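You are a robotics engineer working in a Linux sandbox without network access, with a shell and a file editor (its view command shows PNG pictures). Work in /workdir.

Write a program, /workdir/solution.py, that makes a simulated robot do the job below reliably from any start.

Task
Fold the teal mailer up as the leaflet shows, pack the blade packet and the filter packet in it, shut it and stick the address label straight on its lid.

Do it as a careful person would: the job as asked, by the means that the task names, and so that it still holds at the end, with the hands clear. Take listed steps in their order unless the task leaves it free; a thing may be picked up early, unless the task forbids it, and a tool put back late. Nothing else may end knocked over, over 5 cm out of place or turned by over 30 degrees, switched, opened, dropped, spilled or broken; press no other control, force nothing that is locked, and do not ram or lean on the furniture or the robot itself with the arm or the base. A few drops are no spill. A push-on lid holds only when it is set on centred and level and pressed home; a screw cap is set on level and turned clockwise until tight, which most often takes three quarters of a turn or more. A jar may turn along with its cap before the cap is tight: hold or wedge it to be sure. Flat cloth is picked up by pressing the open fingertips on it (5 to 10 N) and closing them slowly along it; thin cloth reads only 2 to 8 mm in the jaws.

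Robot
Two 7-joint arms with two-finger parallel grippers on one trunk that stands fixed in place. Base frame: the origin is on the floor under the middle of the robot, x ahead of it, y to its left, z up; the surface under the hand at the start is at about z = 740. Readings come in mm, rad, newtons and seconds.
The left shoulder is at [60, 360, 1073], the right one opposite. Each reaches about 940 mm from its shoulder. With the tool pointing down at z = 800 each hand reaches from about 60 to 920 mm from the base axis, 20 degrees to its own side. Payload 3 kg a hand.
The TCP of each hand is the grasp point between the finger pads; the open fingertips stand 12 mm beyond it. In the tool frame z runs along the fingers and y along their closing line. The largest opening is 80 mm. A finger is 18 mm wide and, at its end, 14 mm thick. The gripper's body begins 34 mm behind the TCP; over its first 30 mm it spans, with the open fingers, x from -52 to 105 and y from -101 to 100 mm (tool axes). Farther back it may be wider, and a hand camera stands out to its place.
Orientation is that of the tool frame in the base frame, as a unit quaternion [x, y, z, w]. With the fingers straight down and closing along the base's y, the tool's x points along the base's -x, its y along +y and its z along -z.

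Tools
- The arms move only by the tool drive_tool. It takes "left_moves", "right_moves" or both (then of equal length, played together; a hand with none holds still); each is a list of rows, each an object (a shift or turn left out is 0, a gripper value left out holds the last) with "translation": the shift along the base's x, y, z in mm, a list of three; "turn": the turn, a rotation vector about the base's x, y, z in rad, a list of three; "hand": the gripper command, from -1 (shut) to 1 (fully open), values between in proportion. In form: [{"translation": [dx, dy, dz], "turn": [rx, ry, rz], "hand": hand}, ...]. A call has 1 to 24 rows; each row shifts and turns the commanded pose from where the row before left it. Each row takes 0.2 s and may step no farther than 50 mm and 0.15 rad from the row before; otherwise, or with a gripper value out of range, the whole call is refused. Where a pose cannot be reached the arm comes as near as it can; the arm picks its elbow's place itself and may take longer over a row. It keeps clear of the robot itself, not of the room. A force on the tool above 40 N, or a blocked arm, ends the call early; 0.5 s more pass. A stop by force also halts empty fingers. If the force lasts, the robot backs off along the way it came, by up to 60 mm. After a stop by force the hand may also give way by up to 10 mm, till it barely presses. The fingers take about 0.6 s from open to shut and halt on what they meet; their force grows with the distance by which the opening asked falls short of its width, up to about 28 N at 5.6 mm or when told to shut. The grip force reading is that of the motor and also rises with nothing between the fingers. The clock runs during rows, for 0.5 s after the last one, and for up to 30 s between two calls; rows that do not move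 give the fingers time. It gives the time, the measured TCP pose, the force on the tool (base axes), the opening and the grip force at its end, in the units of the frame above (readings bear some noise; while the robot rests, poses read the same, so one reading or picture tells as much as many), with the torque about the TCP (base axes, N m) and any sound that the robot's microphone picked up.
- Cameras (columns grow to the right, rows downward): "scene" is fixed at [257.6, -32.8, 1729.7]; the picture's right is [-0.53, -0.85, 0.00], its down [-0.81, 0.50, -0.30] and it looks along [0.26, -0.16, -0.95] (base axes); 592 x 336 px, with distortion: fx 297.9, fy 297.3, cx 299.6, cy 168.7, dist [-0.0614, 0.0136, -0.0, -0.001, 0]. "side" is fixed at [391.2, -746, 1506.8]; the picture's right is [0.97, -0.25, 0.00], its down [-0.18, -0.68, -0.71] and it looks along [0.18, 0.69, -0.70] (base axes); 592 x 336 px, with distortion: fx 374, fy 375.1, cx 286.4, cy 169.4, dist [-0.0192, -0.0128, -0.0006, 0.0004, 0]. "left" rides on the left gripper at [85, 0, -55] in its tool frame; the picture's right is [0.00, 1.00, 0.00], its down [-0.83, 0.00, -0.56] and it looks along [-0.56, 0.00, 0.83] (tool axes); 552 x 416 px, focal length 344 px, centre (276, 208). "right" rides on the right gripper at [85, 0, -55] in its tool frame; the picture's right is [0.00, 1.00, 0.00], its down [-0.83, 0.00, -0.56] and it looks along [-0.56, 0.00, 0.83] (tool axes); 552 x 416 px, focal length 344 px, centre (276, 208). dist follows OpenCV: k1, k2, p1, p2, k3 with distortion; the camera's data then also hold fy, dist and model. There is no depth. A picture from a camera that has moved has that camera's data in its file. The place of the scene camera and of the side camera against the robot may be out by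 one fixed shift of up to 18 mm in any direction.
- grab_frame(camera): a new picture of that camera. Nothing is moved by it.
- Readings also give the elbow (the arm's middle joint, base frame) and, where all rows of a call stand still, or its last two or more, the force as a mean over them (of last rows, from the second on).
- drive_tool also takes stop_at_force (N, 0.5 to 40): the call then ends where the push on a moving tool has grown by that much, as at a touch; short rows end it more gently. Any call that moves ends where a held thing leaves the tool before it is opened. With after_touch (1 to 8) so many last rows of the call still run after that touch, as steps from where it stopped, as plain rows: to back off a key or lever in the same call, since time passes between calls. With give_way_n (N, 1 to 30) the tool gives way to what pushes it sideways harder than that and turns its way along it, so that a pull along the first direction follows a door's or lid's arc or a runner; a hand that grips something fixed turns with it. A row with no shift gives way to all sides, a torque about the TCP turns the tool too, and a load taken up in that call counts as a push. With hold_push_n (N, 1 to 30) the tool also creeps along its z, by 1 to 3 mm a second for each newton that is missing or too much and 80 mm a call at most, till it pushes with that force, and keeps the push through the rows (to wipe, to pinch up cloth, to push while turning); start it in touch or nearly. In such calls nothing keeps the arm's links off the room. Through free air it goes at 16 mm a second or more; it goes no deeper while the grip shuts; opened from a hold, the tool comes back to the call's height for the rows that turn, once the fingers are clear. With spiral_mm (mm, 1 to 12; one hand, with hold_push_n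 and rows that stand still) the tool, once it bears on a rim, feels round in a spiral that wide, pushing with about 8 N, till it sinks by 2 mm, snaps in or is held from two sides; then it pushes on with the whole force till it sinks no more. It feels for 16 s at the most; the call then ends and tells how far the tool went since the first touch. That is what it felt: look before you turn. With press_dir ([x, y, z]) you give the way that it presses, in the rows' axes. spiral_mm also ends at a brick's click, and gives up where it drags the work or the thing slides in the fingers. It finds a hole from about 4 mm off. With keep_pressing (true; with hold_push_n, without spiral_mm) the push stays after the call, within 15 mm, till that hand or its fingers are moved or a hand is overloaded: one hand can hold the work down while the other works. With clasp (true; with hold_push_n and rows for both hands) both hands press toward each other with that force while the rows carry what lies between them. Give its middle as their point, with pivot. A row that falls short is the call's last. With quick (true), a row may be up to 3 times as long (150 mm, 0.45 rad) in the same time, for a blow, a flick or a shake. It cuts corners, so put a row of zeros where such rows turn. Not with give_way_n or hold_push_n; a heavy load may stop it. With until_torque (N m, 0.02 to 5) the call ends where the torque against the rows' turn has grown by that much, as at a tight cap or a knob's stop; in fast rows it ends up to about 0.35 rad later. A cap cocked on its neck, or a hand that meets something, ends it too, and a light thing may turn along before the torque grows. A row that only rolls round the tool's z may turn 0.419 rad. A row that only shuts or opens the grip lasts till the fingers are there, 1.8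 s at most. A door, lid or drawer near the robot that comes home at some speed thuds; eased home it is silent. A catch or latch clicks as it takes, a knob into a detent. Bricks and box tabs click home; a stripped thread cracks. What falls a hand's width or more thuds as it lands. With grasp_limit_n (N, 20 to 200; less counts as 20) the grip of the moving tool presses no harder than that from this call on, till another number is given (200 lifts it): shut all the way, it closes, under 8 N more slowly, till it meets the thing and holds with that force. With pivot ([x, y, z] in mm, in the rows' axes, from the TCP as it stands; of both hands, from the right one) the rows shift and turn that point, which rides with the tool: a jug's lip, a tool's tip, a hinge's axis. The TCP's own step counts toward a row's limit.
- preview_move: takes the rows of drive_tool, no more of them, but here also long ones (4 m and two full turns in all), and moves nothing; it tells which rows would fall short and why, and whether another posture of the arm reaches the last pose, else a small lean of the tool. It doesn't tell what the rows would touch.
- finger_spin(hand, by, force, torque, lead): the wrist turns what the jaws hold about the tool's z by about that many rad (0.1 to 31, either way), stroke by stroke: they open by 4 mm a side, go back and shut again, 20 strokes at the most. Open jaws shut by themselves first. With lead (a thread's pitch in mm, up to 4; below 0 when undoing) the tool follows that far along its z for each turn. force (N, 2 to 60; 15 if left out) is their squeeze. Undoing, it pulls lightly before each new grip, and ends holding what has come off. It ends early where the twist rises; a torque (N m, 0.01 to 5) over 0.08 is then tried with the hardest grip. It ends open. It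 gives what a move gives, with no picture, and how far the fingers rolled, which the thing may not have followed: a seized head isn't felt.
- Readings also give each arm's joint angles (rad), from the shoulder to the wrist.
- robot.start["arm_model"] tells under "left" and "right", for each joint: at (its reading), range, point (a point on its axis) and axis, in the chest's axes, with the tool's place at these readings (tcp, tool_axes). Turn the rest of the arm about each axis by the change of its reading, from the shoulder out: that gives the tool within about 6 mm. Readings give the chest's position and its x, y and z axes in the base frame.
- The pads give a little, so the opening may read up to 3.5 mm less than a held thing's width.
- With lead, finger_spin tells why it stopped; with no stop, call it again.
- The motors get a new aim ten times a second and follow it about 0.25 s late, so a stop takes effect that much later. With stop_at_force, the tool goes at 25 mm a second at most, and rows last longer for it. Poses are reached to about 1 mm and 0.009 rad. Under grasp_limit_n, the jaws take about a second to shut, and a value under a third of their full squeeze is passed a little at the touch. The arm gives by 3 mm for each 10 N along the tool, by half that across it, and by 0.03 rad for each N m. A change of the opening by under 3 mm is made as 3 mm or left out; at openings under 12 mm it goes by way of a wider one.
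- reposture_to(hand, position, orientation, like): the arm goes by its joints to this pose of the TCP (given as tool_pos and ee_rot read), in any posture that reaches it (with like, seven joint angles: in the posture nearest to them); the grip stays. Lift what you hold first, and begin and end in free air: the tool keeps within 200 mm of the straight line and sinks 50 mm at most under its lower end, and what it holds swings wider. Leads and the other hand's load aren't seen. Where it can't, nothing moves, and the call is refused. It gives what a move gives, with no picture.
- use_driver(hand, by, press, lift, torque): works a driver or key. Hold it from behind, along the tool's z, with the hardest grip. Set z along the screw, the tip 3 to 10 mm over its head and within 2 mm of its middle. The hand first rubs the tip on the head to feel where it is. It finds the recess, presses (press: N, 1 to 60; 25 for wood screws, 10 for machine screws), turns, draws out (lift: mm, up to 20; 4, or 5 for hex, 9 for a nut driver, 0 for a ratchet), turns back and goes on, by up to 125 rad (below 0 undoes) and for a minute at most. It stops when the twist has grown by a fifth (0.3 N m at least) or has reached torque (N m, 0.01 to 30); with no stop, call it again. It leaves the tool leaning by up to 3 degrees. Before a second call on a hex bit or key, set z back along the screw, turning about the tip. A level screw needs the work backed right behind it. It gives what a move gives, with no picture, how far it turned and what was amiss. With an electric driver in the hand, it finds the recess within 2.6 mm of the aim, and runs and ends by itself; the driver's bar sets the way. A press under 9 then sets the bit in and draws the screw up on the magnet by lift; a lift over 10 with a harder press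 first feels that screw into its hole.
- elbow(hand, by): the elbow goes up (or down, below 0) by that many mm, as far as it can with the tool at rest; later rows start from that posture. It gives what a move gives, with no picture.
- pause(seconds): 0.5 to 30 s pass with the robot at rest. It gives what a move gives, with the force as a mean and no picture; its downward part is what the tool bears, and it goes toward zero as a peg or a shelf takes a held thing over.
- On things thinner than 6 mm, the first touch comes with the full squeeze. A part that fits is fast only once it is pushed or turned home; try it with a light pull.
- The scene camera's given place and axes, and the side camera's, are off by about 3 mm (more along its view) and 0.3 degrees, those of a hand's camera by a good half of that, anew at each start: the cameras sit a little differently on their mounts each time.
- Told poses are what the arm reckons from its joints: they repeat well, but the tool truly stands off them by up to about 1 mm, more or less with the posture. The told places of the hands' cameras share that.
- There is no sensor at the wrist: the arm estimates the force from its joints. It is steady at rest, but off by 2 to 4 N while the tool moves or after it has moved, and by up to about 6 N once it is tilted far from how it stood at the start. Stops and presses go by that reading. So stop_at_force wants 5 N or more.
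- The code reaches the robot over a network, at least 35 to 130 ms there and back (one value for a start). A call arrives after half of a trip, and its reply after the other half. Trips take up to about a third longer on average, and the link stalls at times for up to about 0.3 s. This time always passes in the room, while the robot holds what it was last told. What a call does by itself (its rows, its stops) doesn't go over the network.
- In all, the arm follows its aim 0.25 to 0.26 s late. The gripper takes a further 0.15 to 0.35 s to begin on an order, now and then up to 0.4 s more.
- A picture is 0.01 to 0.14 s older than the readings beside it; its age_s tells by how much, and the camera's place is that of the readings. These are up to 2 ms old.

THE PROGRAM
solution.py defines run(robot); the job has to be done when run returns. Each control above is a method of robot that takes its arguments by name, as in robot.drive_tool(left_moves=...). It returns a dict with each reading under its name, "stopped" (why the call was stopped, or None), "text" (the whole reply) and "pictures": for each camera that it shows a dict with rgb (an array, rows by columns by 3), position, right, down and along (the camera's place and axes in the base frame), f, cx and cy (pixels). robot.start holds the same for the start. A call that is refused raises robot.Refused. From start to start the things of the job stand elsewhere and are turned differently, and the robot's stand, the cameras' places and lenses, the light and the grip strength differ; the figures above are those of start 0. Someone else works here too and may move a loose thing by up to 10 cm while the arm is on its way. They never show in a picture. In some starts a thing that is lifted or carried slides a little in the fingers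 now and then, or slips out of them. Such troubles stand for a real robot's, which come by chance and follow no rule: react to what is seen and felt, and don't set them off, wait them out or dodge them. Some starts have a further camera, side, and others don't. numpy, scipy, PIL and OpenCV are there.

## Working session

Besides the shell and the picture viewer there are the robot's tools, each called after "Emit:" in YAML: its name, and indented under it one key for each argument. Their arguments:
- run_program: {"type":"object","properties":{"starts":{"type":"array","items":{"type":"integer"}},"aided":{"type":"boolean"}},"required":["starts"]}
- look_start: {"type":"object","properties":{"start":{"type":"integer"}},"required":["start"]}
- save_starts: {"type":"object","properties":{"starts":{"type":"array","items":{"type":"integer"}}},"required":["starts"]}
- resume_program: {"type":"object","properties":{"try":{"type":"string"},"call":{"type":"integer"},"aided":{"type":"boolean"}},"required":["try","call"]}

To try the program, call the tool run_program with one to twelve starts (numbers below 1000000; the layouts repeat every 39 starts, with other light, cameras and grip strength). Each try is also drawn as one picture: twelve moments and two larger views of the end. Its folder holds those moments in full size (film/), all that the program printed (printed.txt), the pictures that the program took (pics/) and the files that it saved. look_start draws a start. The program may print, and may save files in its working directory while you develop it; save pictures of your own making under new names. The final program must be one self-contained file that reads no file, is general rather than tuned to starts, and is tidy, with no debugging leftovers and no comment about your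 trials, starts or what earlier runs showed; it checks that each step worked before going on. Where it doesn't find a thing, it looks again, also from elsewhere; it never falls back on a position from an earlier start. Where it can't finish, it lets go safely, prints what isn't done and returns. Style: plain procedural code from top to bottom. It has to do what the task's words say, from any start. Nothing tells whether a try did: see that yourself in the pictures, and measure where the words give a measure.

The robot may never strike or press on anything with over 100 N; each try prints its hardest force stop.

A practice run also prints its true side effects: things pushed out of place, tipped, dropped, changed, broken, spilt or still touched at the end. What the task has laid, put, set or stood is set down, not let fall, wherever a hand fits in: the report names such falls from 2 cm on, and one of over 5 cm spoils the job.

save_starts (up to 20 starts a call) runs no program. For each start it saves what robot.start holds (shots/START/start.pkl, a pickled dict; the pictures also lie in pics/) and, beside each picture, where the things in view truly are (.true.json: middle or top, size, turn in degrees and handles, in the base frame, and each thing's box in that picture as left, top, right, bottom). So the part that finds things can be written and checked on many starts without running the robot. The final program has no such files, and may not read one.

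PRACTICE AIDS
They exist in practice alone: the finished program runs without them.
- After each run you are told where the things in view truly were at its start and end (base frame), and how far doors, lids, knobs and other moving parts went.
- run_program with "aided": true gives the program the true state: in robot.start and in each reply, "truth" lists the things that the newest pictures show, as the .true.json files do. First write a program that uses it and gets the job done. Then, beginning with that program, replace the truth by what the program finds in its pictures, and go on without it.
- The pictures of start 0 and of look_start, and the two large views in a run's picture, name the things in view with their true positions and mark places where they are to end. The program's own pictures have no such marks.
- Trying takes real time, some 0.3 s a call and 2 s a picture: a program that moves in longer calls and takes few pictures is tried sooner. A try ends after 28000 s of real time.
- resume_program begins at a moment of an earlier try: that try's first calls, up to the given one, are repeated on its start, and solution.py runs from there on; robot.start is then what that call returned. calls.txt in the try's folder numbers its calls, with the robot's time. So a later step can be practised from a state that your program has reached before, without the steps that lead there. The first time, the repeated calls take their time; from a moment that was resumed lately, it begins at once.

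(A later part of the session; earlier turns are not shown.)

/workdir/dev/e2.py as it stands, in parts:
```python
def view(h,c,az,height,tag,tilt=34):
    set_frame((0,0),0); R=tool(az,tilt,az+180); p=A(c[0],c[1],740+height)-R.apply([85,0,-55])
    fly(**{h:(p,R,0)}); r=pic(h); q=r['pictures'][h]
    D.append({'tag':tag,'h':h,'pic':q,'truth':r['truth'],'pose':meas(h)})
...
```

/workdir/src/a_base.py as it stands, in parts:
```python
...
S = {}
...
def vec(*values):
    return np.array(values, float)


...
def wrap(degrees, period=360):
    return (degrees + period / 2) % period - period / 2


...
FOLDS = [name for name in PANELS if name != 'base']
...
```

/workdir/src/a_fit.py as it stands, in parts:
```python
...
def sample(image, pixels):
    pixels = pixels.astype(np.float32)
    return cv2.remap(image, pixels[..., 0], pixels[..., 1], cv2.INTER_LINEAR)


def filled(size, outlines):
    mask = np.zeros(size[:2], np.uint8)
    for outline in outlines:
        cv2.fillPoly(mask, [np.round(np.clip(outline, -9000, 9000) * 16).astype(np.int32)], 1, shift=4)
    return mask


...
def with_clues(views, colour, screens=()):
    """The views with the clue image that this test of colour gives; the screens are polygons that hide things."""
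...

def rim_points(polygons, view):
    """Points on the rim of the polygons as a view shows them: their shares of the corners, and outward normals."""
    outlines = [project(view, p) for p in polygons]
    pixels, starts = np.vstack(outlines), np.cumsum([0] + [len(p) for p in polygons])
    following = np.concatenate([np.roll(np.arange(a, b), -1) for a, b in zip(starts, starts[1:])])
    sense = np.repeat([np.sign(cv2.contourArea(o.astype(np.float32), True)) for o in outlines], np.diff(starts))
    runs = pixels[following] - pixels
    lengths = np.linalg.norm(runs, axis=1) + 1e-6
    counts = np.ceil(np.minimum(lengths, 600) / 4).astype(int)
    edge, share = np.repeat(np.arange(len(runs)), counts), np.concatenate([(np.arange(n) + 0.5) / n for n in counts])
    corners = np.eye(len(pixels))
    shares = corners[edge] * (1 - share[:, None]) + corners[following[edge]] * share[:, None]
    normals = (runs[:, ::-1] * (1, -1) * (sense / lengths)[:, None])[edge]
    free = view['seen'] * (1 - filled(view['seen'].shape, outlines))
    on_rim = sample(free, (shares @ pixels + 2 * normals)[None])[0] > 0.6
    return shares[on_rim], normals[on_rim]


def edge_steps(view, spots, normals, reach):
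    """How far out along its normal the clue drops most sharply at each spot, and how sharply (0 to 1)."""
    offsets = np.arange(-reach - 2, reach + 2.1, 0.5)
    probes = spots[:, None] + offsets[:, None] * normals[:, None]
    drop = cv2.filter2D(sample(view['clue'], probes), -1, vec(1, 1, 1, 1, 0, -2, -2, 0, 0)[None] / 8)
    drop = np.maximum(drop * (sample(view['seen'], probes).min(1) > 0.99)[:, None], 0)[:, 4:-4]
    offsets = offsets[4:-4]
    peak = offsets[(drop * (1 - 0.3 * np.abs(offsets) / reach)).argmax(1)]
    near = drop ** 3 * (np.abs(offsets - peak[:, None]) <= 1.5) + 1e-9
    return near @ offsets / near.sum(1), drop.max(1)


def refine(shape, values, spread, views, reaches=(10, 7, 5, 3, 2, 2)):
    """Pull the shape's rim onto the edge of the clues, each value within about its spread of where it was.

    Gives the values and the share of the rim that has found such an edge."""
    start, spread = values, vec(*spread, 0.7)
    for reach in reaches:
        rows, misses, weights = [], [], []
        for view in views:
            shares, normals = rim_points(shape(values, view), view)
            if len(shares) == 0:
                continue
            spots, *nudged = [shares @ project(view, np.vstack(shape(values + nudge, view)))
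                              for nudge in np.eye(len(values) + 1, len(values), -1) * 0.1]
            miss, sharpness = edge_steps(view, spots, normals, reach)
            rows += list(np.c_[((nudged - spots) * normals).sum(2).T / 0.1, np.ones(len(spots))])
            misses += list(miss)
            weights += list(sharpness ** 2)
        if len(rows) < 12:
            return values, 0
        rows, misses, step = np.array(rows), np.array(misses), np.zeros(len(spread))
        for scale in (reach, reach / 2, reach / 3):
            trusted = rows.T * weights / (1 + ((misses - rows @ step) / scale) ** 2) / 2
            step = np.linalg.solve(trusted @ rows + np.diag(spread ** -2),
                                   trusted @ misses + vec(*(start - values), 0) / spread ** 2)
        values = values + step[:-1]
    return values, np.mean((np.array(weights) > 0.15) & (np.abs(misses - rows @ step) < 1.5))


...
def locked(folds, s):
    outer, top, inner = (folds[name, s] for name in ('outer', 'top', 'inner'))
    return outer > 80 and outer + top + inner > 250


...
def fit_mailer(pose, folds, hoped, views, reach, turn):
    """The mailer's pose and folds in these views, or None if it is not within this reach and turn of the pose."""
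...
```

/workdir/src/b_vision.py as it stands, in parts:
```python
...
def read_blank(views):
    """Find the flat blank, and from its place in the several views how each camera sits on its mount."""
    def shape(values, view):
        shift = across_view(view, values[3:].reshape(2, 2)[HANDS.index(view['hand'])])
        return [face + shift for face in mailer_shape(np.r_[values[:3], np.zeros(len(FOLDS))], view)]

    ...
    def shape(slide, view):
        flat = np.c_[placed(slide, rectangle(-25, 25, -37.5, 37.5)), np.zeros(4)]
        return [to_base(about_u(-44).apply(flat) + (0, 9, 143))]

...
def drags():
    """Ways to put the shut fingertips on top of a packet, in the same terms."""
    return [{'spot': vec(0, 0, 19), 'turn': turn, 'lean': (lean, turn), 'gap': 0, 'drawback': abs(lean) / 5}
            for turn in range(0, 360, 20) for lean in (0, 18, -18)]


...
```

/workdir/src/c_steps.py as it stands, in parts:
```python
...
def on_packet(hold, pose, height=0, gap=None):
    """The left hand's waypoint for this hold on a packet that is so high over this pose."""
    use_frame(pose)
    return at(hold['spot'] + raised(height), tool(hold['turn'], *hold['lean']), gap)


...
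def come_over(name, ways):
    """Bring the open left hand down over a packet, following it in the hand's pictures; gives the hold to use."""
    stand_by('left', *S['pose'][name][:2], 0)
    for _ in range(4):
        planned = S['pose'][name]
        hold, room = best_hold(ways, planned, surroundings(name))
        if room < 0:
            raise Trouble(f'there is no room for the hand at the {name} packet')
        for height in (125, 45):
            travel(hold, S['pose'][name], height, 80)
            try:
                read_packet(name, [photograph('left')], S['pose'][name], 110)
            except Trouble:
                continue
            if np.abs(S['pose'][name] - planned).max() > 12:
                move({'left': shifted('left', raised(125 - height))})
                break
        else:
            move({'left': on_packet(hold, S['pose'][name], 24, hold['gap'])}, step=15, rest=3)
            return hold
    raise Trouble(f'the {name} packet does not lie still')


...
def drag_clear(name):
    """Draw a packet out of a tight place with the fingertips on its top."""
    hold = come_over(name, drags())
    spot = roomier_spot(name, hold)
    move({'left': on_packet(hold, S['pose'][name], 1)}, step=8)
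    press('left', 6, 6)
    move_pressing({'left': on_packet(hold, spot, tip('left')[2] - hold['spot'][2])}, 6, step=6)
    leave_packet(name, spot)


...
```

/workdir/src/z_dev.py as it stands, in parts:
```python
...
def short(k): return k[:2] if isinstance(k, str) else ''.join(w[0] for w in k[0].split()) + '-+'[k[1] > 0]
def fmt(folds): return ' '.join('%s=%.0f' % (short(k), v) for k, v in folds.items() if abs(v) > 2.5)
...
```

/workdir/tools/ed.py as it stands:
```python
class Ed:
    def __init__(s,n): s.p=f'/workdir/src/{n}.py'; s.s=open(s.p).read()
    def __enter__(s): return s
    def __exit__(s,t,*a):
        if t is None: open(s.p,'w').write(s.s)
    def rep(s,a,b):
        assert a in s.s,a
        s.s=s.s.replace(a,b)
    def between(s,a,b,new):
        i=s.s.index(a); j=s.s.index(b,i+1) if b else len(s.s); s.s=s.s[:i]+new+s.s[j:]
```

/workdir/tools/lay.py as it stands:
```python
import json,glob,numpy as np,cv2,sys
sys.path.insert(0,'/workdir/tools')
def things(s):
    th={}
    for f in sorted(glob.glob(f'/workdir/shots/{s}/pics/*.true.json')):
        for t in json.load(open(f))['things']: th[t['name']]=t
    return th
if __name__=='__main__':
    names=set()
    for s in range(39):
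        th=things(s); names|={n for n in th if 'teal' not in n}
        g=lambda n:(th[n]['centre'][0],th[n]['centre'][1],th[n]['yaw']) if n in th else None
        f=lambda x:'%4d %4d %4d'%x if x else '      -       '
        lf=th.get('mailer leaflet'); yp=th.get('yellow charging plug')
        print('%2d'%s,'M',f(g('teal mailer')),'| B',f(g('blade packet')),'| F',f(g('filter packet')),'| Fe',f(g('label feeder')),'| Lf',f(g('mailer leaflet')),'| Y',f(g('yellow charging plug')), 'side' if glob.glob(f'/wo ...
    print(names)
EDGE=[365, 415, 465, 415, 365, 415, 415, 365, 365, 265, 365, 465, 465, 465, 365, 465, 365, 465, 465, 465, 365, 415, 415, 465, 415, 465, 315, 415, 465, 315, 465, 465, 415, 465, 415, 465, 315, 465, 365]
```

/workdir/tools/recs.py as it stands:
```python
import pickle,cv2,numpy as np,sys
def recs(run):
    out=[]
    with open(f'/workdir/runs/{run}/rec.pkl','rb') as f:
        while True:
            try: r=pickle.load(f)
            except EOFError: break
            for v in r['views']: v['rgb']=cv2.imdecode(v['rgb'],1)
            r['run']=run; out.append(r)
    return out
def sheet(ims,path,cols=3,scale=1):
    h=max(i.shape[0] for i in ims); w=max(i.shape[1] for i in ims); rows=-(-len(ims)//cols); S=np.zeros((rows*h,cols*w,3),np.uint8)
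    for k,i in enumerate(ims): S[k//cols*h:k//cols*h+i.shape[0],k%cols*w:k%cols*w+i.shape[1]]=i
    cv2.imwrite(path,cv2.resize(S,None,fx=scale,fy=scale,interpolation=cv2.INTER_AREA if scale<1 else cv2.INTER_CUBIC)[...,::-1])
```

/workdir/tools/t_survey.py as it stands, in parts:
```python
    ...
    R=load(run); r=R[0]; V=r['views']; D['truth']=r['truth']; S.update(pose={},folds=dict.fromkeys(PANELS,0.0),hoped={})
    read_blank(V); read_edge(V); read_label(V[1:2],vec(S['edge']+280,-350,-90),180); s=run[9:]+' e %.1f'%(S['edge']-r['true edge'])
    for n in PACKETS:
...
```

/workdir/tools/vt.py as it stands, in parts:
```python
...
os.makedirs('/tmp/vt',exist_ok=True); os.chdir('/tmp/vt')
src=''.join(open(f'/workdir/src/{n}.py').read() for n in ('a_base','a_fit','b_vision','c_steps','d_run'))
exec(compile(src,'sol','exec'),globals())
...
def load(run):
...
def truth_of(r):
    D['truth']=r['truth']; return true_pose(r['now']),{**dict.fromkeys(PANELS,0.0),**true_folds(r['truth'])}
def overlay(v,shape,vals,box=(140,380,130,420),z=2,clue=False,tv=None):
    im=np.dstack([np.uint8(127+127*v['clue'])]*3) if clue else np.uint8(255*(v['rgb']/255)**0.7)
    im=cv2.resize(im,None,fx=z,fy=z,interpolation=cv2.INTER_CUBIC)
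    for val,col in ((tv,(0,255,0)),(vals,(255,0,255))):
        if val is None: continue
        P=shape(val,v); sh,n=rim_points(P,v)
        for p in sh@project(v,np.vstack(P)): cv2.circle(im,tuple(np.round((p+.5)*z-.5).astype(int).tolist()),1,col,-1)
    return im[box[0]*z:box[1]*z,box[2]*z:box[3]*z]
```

View /workdir/out/a.png

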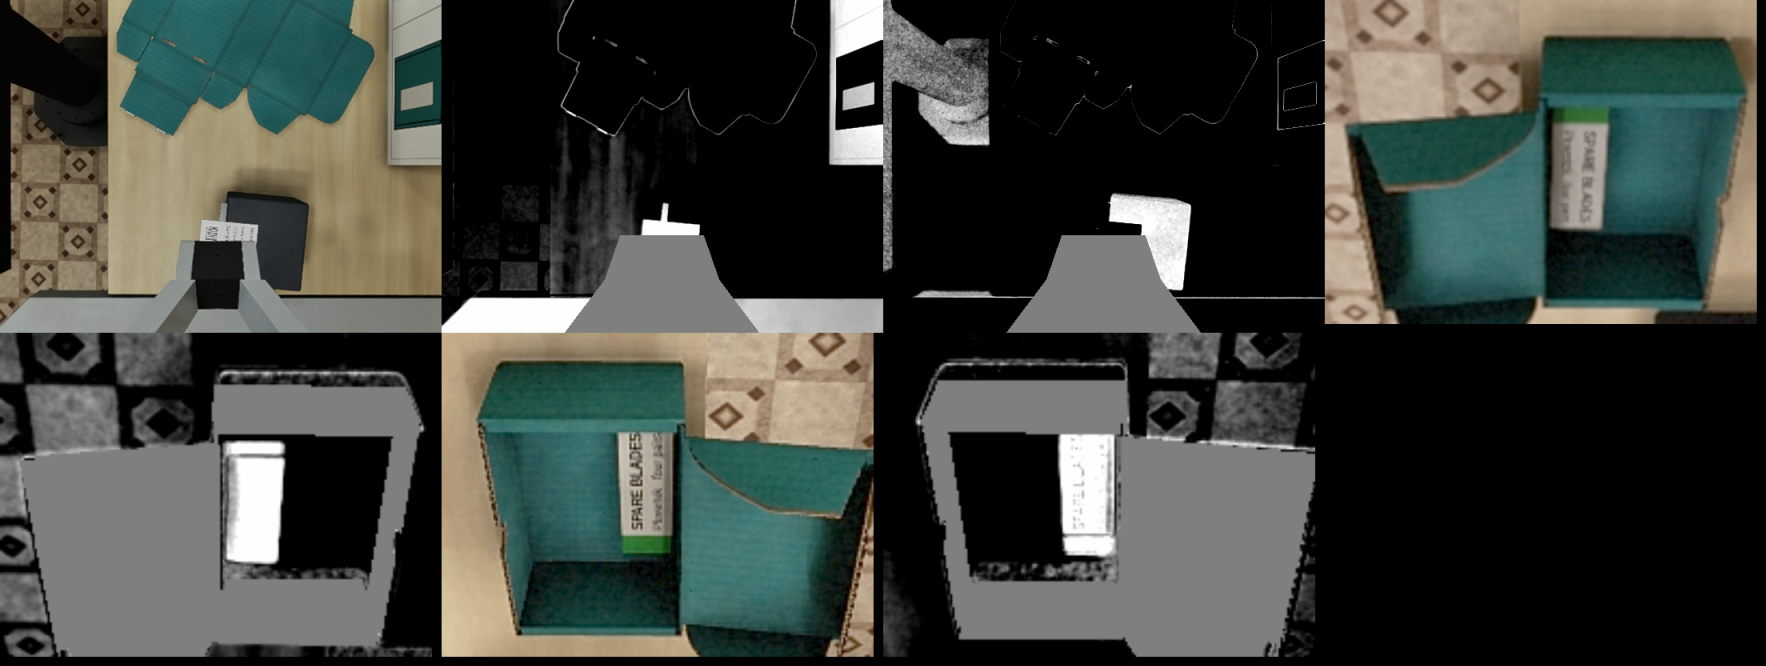

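```bash
cd /workdir; PYTHONPATH=tools python - <<'E'
from ed import Ed
with Ed('a_fit') as e:
    e.rep('''def rim_points(polygons, view):
    """Points on the rim of the polygons as a view shows them: their shares of the corners, and outward normals."""''','''def rim_points(polygons, view, reach):
    """Points on the polygons' rim that are in sight for this reach: their shares of the corners, and their normals."""''')
    e.rep('''    free = view['seen'] * (1 - filled(view['seen'].shape, outlines))
    on_rim = sample(free, (shares @ pixels + 2 * normals)[None])[0] > 0.6
''','''    probes = (shares @ pixels)[:, None] + vec(2, -reach - 2, reach + 2)[:, None] * normals[:, None]
    outside = sample(np.float32(filled(view['seen'].shape, outlines)), probes)[:, 0] < 0.4
    on_rim = outside & (sample(view['seen'], probes).min(1) > 0.99)
''')
    e.rep('''    drop = np.maximum(drop * (sample(view['seen'], probes).min(1) > 0.99)[:, None], 0)[:, 4:-4]
    offsets = offsets[4:-4]
''','''    drop, offsets = np.maximum(drop, 0)[:, 4:-4], offsets[4:-4]
''')
    e.rep("rim_points(shape(values, view), view)","rim_points(shape(values, view), view, reach)")
with Ed('b_vision') as e:
    e.rep("""    return [{'spot': vec(0, 0, 19), 'turn': turn, 'lean': (lean, turn), 'gap': 0, 'drawback': abs(lean) / 5}
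            for turn in range(0, 360, 20) for lean in (0, 18, -18)]""","""    return [{'spot': vec(0, 0, 17 + lean / 6), 'turn': turn, 'lean': (lean, turn + towards), 'gap': 0,
             'drawback': lean / 5} for turn in range(0, 360, 20) for lean, towards in
            [(0, 0), (15, 0), (15, 90), (15, 180), (15, 270)]]""")
with Ed('c_steps') as e:
    e.rep("on_packet(hold, S['pose'][name], 1)}, step=8)","on_packet(hold, S['pose'][name], 3)}, step=8)")
E
sed -i 's/rim_points(P,v)/rim_points(P,v,2)/' tools/vt.py
sed -i "s/read_label(V\[1:2\],vec(S\['edge'\]+280,-350,-90),180);/read_label(V[1:2] if run>'057' else V[1::2],vec(S['edge']+280,-350,-90),180);/" tools/t_survey.py
cat > tools/t_mailer.py <<'E'
exec(open('/workdir/tools/vt.py').read())
cv2.setNumThreads(1); M=[]
for run in sys.argv[1:]:
    R=load(run); read_blank(R[0]['views']); F=None
    for r in R:
        if r['kind']!='mailer': continue
        pose,folds=truth_of(r); st=r['S']; hoped=dict(st['hoped']); F=F or dict(st['folds'])
        if 'back' in hoped and 'lid' in hoped: hoped.pop('tuck',0)
        for s in (1,-1):
            if ('back ear',s) in hoped: F['back ear',s]=hoped.pop(('back ear',s))
        t0=time.time(); f=fit_mailer(st['pose']['mailer'],F,hoped,r['views'],r['reach'],r['turn']); M.append(S['match'])
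        if f is None: print(run,r['n'],'NONE'); continue
        F=f[1]
        for s in (1,-1):
            if locked(F,s): F['back ear',s]=F['front ear',s]=90
        if pose is None: continue
        e=f[0]-pose; e[2]=wrap(e[2]); fe={n:F[n]-folds[n] for n in FOLDS}
        if np.abs(e).max()>3.5 or max(map(abs,fe.values()))>6 or S['match']<0.7: print(run,r['n'],np.round(e,1),'%.2f'%S['match'],' '.join('%s=%.0f(%.0f)'%(short(n),F[n],folds[n]) for n,x in fe.items() if abs(x)>6),flush=True)
print('%.1fs'%(time.time()-t0),np.round(np.percentile(M,[0,5,50,100]),2))
E
(OMP_NUM_THREADS=1 python tools/t_packets.py 057_start{87,107,113,92} > /tmp/o1 2>&1; OMP_NUM_THREADS=1 timeout 500 python tools/t_survey.py 057_start{87,107} 056_start{68,53,41,50,58,61,64} 054_start23 >> /tmp/o1 2>&1 ) &  OMP_NUM_THREADS=1 timeout 560 python tools/t_mailer.py 057_start{87,107,113,92} > /tmp/o2 2>&1; wait; cat /tmp/o1 /tmp/o2
```

```text
057_start87 11 filter e(6 3 0) 1.00
057_start87 16 blade e(-3 3 -0) 0.71
057_start87 32 filter e(-2 5 1) 0.76
057_start107 42 filter unseen 0.34
057_start107 61 filter unseen 0.00
057_start107 439 blade e(-0 5 -0) 0.92
057_start107 459 filter e(1 5 -0) 0.97
057_start113 397 blade e(-2 8 1) 1.00
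057_start113 400 blade unseen 0.00
057_start113 405 blade unseen 0.37
057_start113 415 blade e(-3 8 -0) 0.96
057_start113 435 filter e(-2 6 0) 1.00
057_start92 421 blade e(1 -7 -1) 0.97
057_start92 441 filter e(2 4 0) 0.91
58 [0.70987654 0.7911172  0.95975402]
87 e -2.5 b(-3 -1 -0 0.74) f(6 3 0 1.00) lane -12 | plain -0 best 11 t180 l(0, 0) s28 g58 ->75,262 DRAG 13 [-90.   0.] | plain -4 best 14 t180 l(0, 0) s0 g66 ->291,262 3.9s
107 e -0.1 b(-1 -3 -0 0.92) f(-2 4 -0 0.99) lane -60 | plain 14 best 14 t180 l(0, 0) s0 g58 ->75,262 DRAG 14 [-90.   0.] | plain -3 best 14 t0 l(-18, 0) s0 g66 ->278,262 4.2s
68 e -2.4 b(-2 1 -1 0.96) f(-2 1 -1 1.00) lane -60 | plain 14 best 14 t180 l(0, 0) s0 g58 ->75,262 DRAG -2 [-45. -78.] | plain -3 best 14 t90 l(0, 90) s0 g80 ->290,262 4.6s
Traceback (most recent call last):
  File "/workdir/tools/t_survey.py", line 5, in <module>
    read_blank(V); read_edge(V); read_label(V[1:2] if run>'057' else V[1::2],vec(S['edge']+280,-350,-90),180); s=run[9:]+' e %.1f'%(S['edge']-r['true edge'])
                                 ~~~~~~~~~~^^^^^^^^^^^^^^^^^^^^^^^^^^^^^^^^^^^^^^^^^^^^^^^^^^^^^^^^^^^^^^^^^^
  File "sol", line 711, in read_label
Trouble: the label is not to be seen
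057_start87 53 [-1.1  3.6 -0.3] 0.50 
057_start87 66 [-2.4  2.   0.3] 0.69 
057_start87 85 [-2.3  1.9  0.3] 0.73 fe+=-7(0)
057_start87 143 [-2.3  2.1  0.3] 0.69 
057_start87 159 [-2.4  2.6  0.2] 0.70 
057_start87 178 [-2.5  2.2  0.2] 0.67 
057_start87 197 [-2.5  2.4  0.2] 0.69 
057_start87 216 [-2.6  2.3  0.2] 0.66 
057_start87 235 [-2.4  2.3  0.3] 0.65 tu=116(104)
057_start87 258 [-3.   2.3  0.3] 0.65 tu=116(104)
057_start87 281 [-2.4  2.5  0.3] 0.64 tu=116(104) w-=100(93)
057_start87 306 [-2.2  1.8  0.2] 0.71 tu=116(104) w-=100(93)
057_start87 320 [-2.4  2.2  0.5] 0.55 li=-69(-79) tu=116(103) w-=100(93)
057_start87 347 [-1.8  2.7  0.3] 0.62 li=-71(-78) tu=116(103) w-=100(93)
057_start87 353 [-1.9  2.7  0.3] 0.60 li=-71(-78) tu=116(103) w-=100(93)
057_start87 359 [-1.8  2.6  0.3] 0.60 li=-71(-78) tu=116(103) w-=100(93)
057_start87 365 [-1.8  2.8  0.3] 0.61 li=-72(-78) tu=116(103) w-=100(93)
057_start87 371 [-1.9  2.7  0.4] 0.64 li=-72(-78) tu=116(103) w-=100(93)
057_start107 306 [ 0.5 -0.3  0. ] 0.67 
057_start107 326 [-0.1 -0.9 -0.2] 0.68 be-=78(-1)
057_start107 367 [-0.4 -1.  -0.2] 0.70 
057_start107 414 [ 0.2 -0.2  0.1] 0.65 
057_start107 439 [ 0.5 -0.3 -0. ] 0.67 
057_start107 459 [ 0.3 -0.  -0.1] 0.66 
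057_start107 479 [-0.3 -0.3 -0.2] 0.78 tu=106(96)
057_start107 499 [-0.7 -0.3 -0. ] 0.72 tu=106(96)
057_start107 519 [-0.2 -0.5 -0.1] 0.70 tu=106(95)
057_start107 539 [-0.1 -0.5 -0.1] 0.70 tu=106(93)
057_start113 53 [-0.8  2.6  0.1] 0.70 
057_start113 358 [-3.2  0.7  0. ] 0.68 
057_start113 470 [-3.2  0.9 -0.2] 0.93 li=83(92)
057_start113 500 [-3.4  1.3 -0. ] 0.91 li=83(92)
057_start113 545 [-3.1  1.4 -0. ] 0.92 li=82(91)
057_start92 252 [ 0.6 -0.5 -0. ] 0.88 w+=94(84)
057_start92 286 [ 1.3  0.  -0. ] 0.76 w+=94(84)
057_start92 313 [ 0.6 -0.4 -0.1] 0.65 w+=94(84)
057_start92 333 [ 0.6 -0.1 -0. ] 0.67 w+=94(84)
057_start92 347 [ 0.6 -0.5 -0.1] 0.67 w+=94(84)
057_start92 382 [ 0.5 -0.   0.1] 0.72 w+=94(84) t-=94(85)
057_start92 396 [ 0.6 -0.2 -0.2] 0.72 w+=94(84) t-=94(85)
057_start92 421 [ 0.3  0.  -0. ] 0.77 w+=94(84) t-=94(85)
057_start92 441 [0.2 0.4 0. ] 0.74 w+=94(84) t-=94(85)
057_start92 476 [-2.4  0.7 -0. ] 0.76 tu=107(88) t-=94(85)
057_start92 506 [-2.3  0.9 -0. ] 0.75 tu=107(88) t-=94(85)
057_start92 551 [-1.8  1.  -0.3] 0.78 tu=107(88) t-=94(85)
1.2s [0.5  0.61 0.76 1.  ]
```

```bash
cd /workdir; cat > /tmp/t7.py <<'E'
exec(open('/workdir/tools/vt.py').read())
R=load('057_start87'); read_blank(R[0]['views']); print(S['mount'],S['match']); ims=[]
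for r in R:
    if r['kind']=='mailer' and r['n'] in (235,320):
        pose,folds=truth_of(r); st=r['S']; f=fit_mailer(pose,{k:folds[k] for k in FOLDS},{'tuck':104} if r['n']==235 else {},r['views'],30,10); print(S['match'],fmt(f[1]),[v['balance'] for v in r['views']])
        for i,v in enumerate(with_clues(r['views'],teal)):
            for c in (False,True): ims.append(overlay(v,mailer_shape,vec(*f[0],*[f[1][k] for k in FOLDS]),(130,390,100,420),2,c,vec(*pose,*[folds[k] for k in FOLDS])))
sheet(ims,'/workdir/out/a.png',4,0.75)
E
OMP_NUM_THREADS=1 python /tmp/t7.py
```

```text
{'left': array([3.00338302, 0.38079056]), 'right': array([-0.31702181, -2.74849172])} 0.7791327913279132
0.7227036395147314 fr=91 tu=103 fe+=-31 fe-=-31 [array([0.9777202, 1.       , 1.0298438], dtype=float32), array([0.99383724, 1.        , 1.0205    ], dtype=float32)]
0.6844827586206896 fr=92 ba=70 li=-76 tu=103 fe+=-31 w+=91 fe-=-31 w-=93 [array([0.97125  , 1.       , 1.0441935], dtype=float32), array([0.9866667, 1.       , 1.031811 ], dtype=float32)]
```

View /workdir/out/a.png

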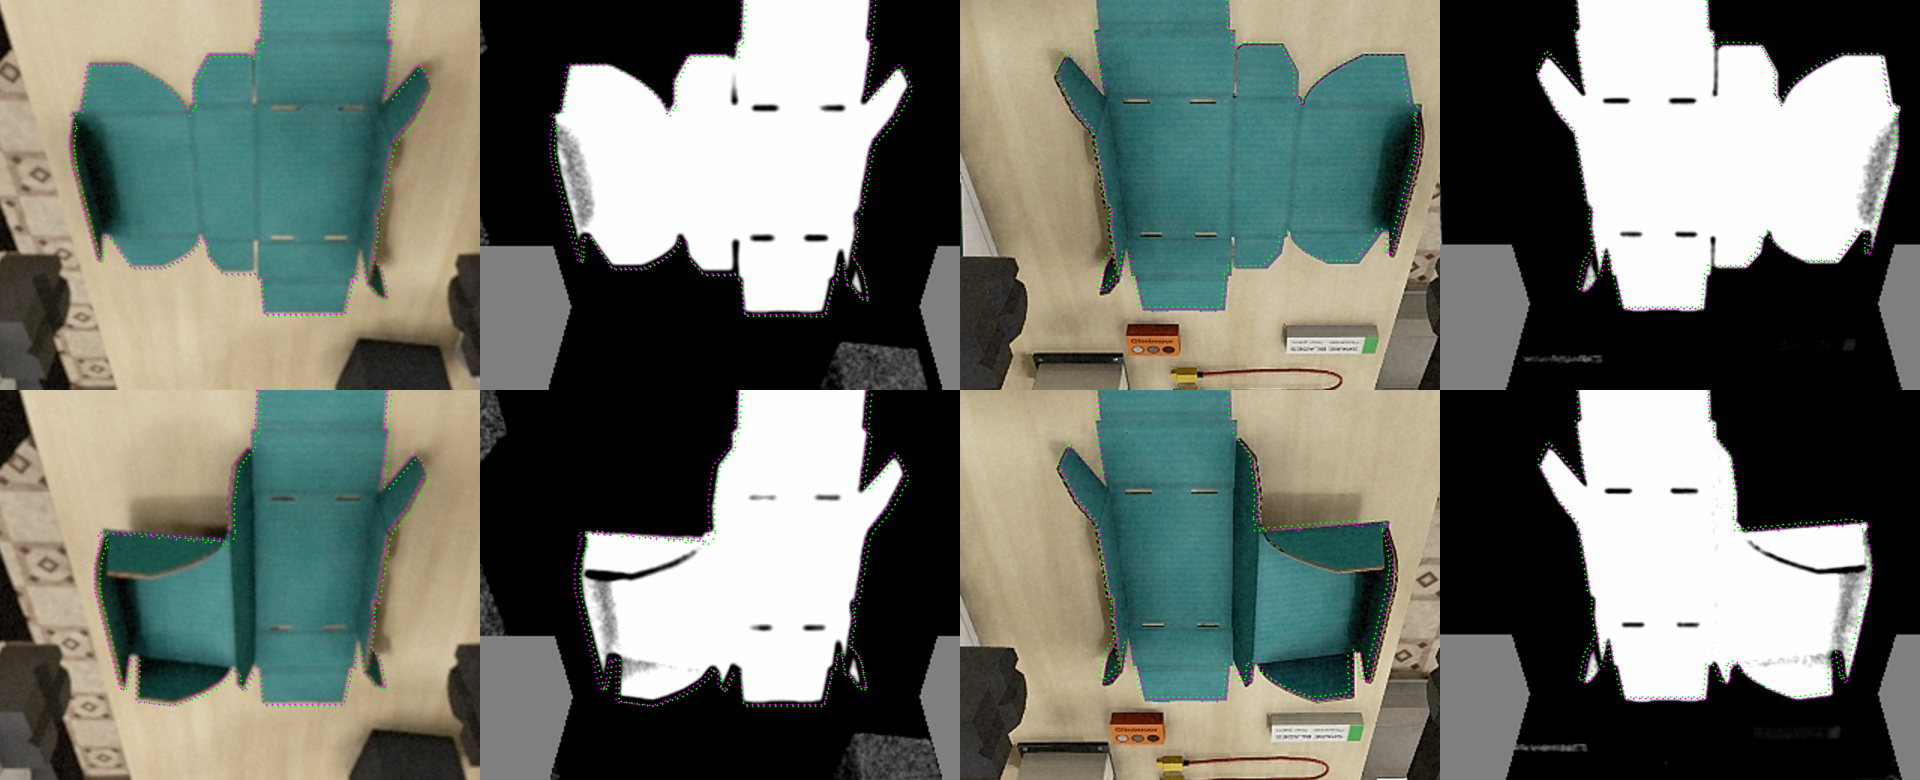

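```bash
cd /workdir; PYTHONPATH=tools python - <<'E'
from ed import Ed
with Ed('a_fit') as e:
    e.rep("""            changes = np.r_[0, np.arange(low, high, 4) - values[3 + FOLDS.index(first)]]
""","""            changes = np.arange(low, high, 4) - values[3 + FOLDS.index(first)]
            changes = np.r_[0, changes[np.abs(changes) > 18]]
""")
    e.rep("np.minimum(np.abs(changes) * 10, 120)","150 * (changes != 0)")
    e.rep("only the moving panels and the walls have much","the lid and loose walls have most")
    e.rep("""    return [20, 20, 10] + [6 if name in moving else 4 if name in loose and abs(folds[name]) > 5 else 0.05
""","""    return [20, 20, 10] + [4 if name in loose and abs(folds[name]) > 5 else 1.5 if name in moving else 0.05
""")
with Ed('d_run') as e:
    e.rep("S['folds']['lid'] > 78","S['folds']['lid'] > 74")
E
sed -i "s/read_label(V\[1:2\] if run>'057' else V\[1::2\],vec(S\['edge'\]+280,-350,-90),180);/S['pose']['feeder']=true_thing('feeder');/" tools/t_survey.py
OMP_NUM_THREADS=1 timeout 500 python tools/t_survey.py 056_start{68,53,41,50,58,61,64} 054_start23 > /tmp/o1 2>&1 &  OMP_NUM_THREADS=1 timeout 560 python tools/t_mailer.py 057_start{87,107,113,92} > /tmp/o2 2>&1; wait; cat /tmp/o1; grep "=" /tmp/o2; tail -1 /tmp/o2; tools/mkdev
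```

```text
68 e -2.4 b(-2 1 -1 0.96) f(-2 1 -1 1.00) lane -60 | plain 14 best 14 t180 l(0, 0) s0 g58 ->75,262 DRAG -2 [-45. -78.] | plain -3 best 14 t90 l(0, 90) s0 g80 ->290,262 4.4s
53 e 2.0 b(-6 2 -1 0.90) f(2 -3 -0 0.98) lane -46 | plain -2 best 10 t0 l(-18, 0) s-28 g58 ->254,262 | plain 14 best 14 t270 l(0, 90) s0 g80 ->123,262 0.7s
Traceback (most recent call last):
  File "/workdir/tools/t_survey.py", line 8, in <module>
    read_clutter([V[2],V[0]]); S['lane']=choose_lane(); s+=' lane %.0f'%S['lane']
                                         ~~~~~~~~~~~^^
  File "sol", line 1669, in choose_lane
  File "sol", line 1017, in feeder_reach
  File "sol", line 1011, in feeder_rim
  File "sol", line 84, in placed
TypeError: 'NoneType' object is not subscriptable
057_start87 85 [-2.4  1.8  0.3] 0.71 fe+=-9(0)
057_start87 104 [-2.5  1.7  0.3] 0.72 fe+=-7(0)
057_start87 123 [-2.4  1.8  0.4] 0.72 fe+=-6(0)
057_start107 326 [-0.1 -0.7 -0.2] 0.69 be-=78(-1)
057_start107 479 [-0.4 -0.3 -0.2] 0.79 tu=106(96)
057_start107 499 [-0.7 -0.5 -0.2] 0.73 tu=106(96)
057_start107 519 [-0.3 -0.5 -0.2] 0.70 tu=106(95)
057_start107 539 [-0.2 -0.3 -0.1] 0.68 tu=106(93)
057_start92 252 [ 0.6 -0.5 -0. ] 0.88 w+=94(84)
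057_start92 286 [1.3 0.  0. ] 0.76 w+=94(84)
057_start92 313 [ 0.5 -0.3 -0.1] 0.65 w+=94(84)
057_start92 333 [ 0.6 -0.1 -0. ] 0.68 w+=94(84)
057_start92 347 [ 0.6 -0.5 -0.1] 0.68 w+=94(84)
057_start92 382 [ 0.4  0.  -0.1] 0.65 w+=94(84)
057_start92 396 [ 0.  -0.6 -0.2] 0.65 w+=94(84)
057_start92 421 [ 0.2 -0.  -0.1] 0.68 w+=94(84)
057_start92 441 [ 0.1  0.2 -0.2] 0.66 w+=94(84)
057_start92 476 [0.2 0.5 0.2] 0.91 li=85(92)
057_start92 506 [0.7 0.5 0. ] 0.91 li=85(92)
057_start92 551 [ 0.4 -0.  -0. ] 0.93 li=85(91)
1.1s [0.5  0.66 0.76 1.  ]
1802 solution.py
```

```bash
cd /workdir; sed -i "s/        if room < 0:/        if room < 0 < hold['gap']:/" src/c_steps.py; tools/mkdev
```

```text
1802 solution.py
```

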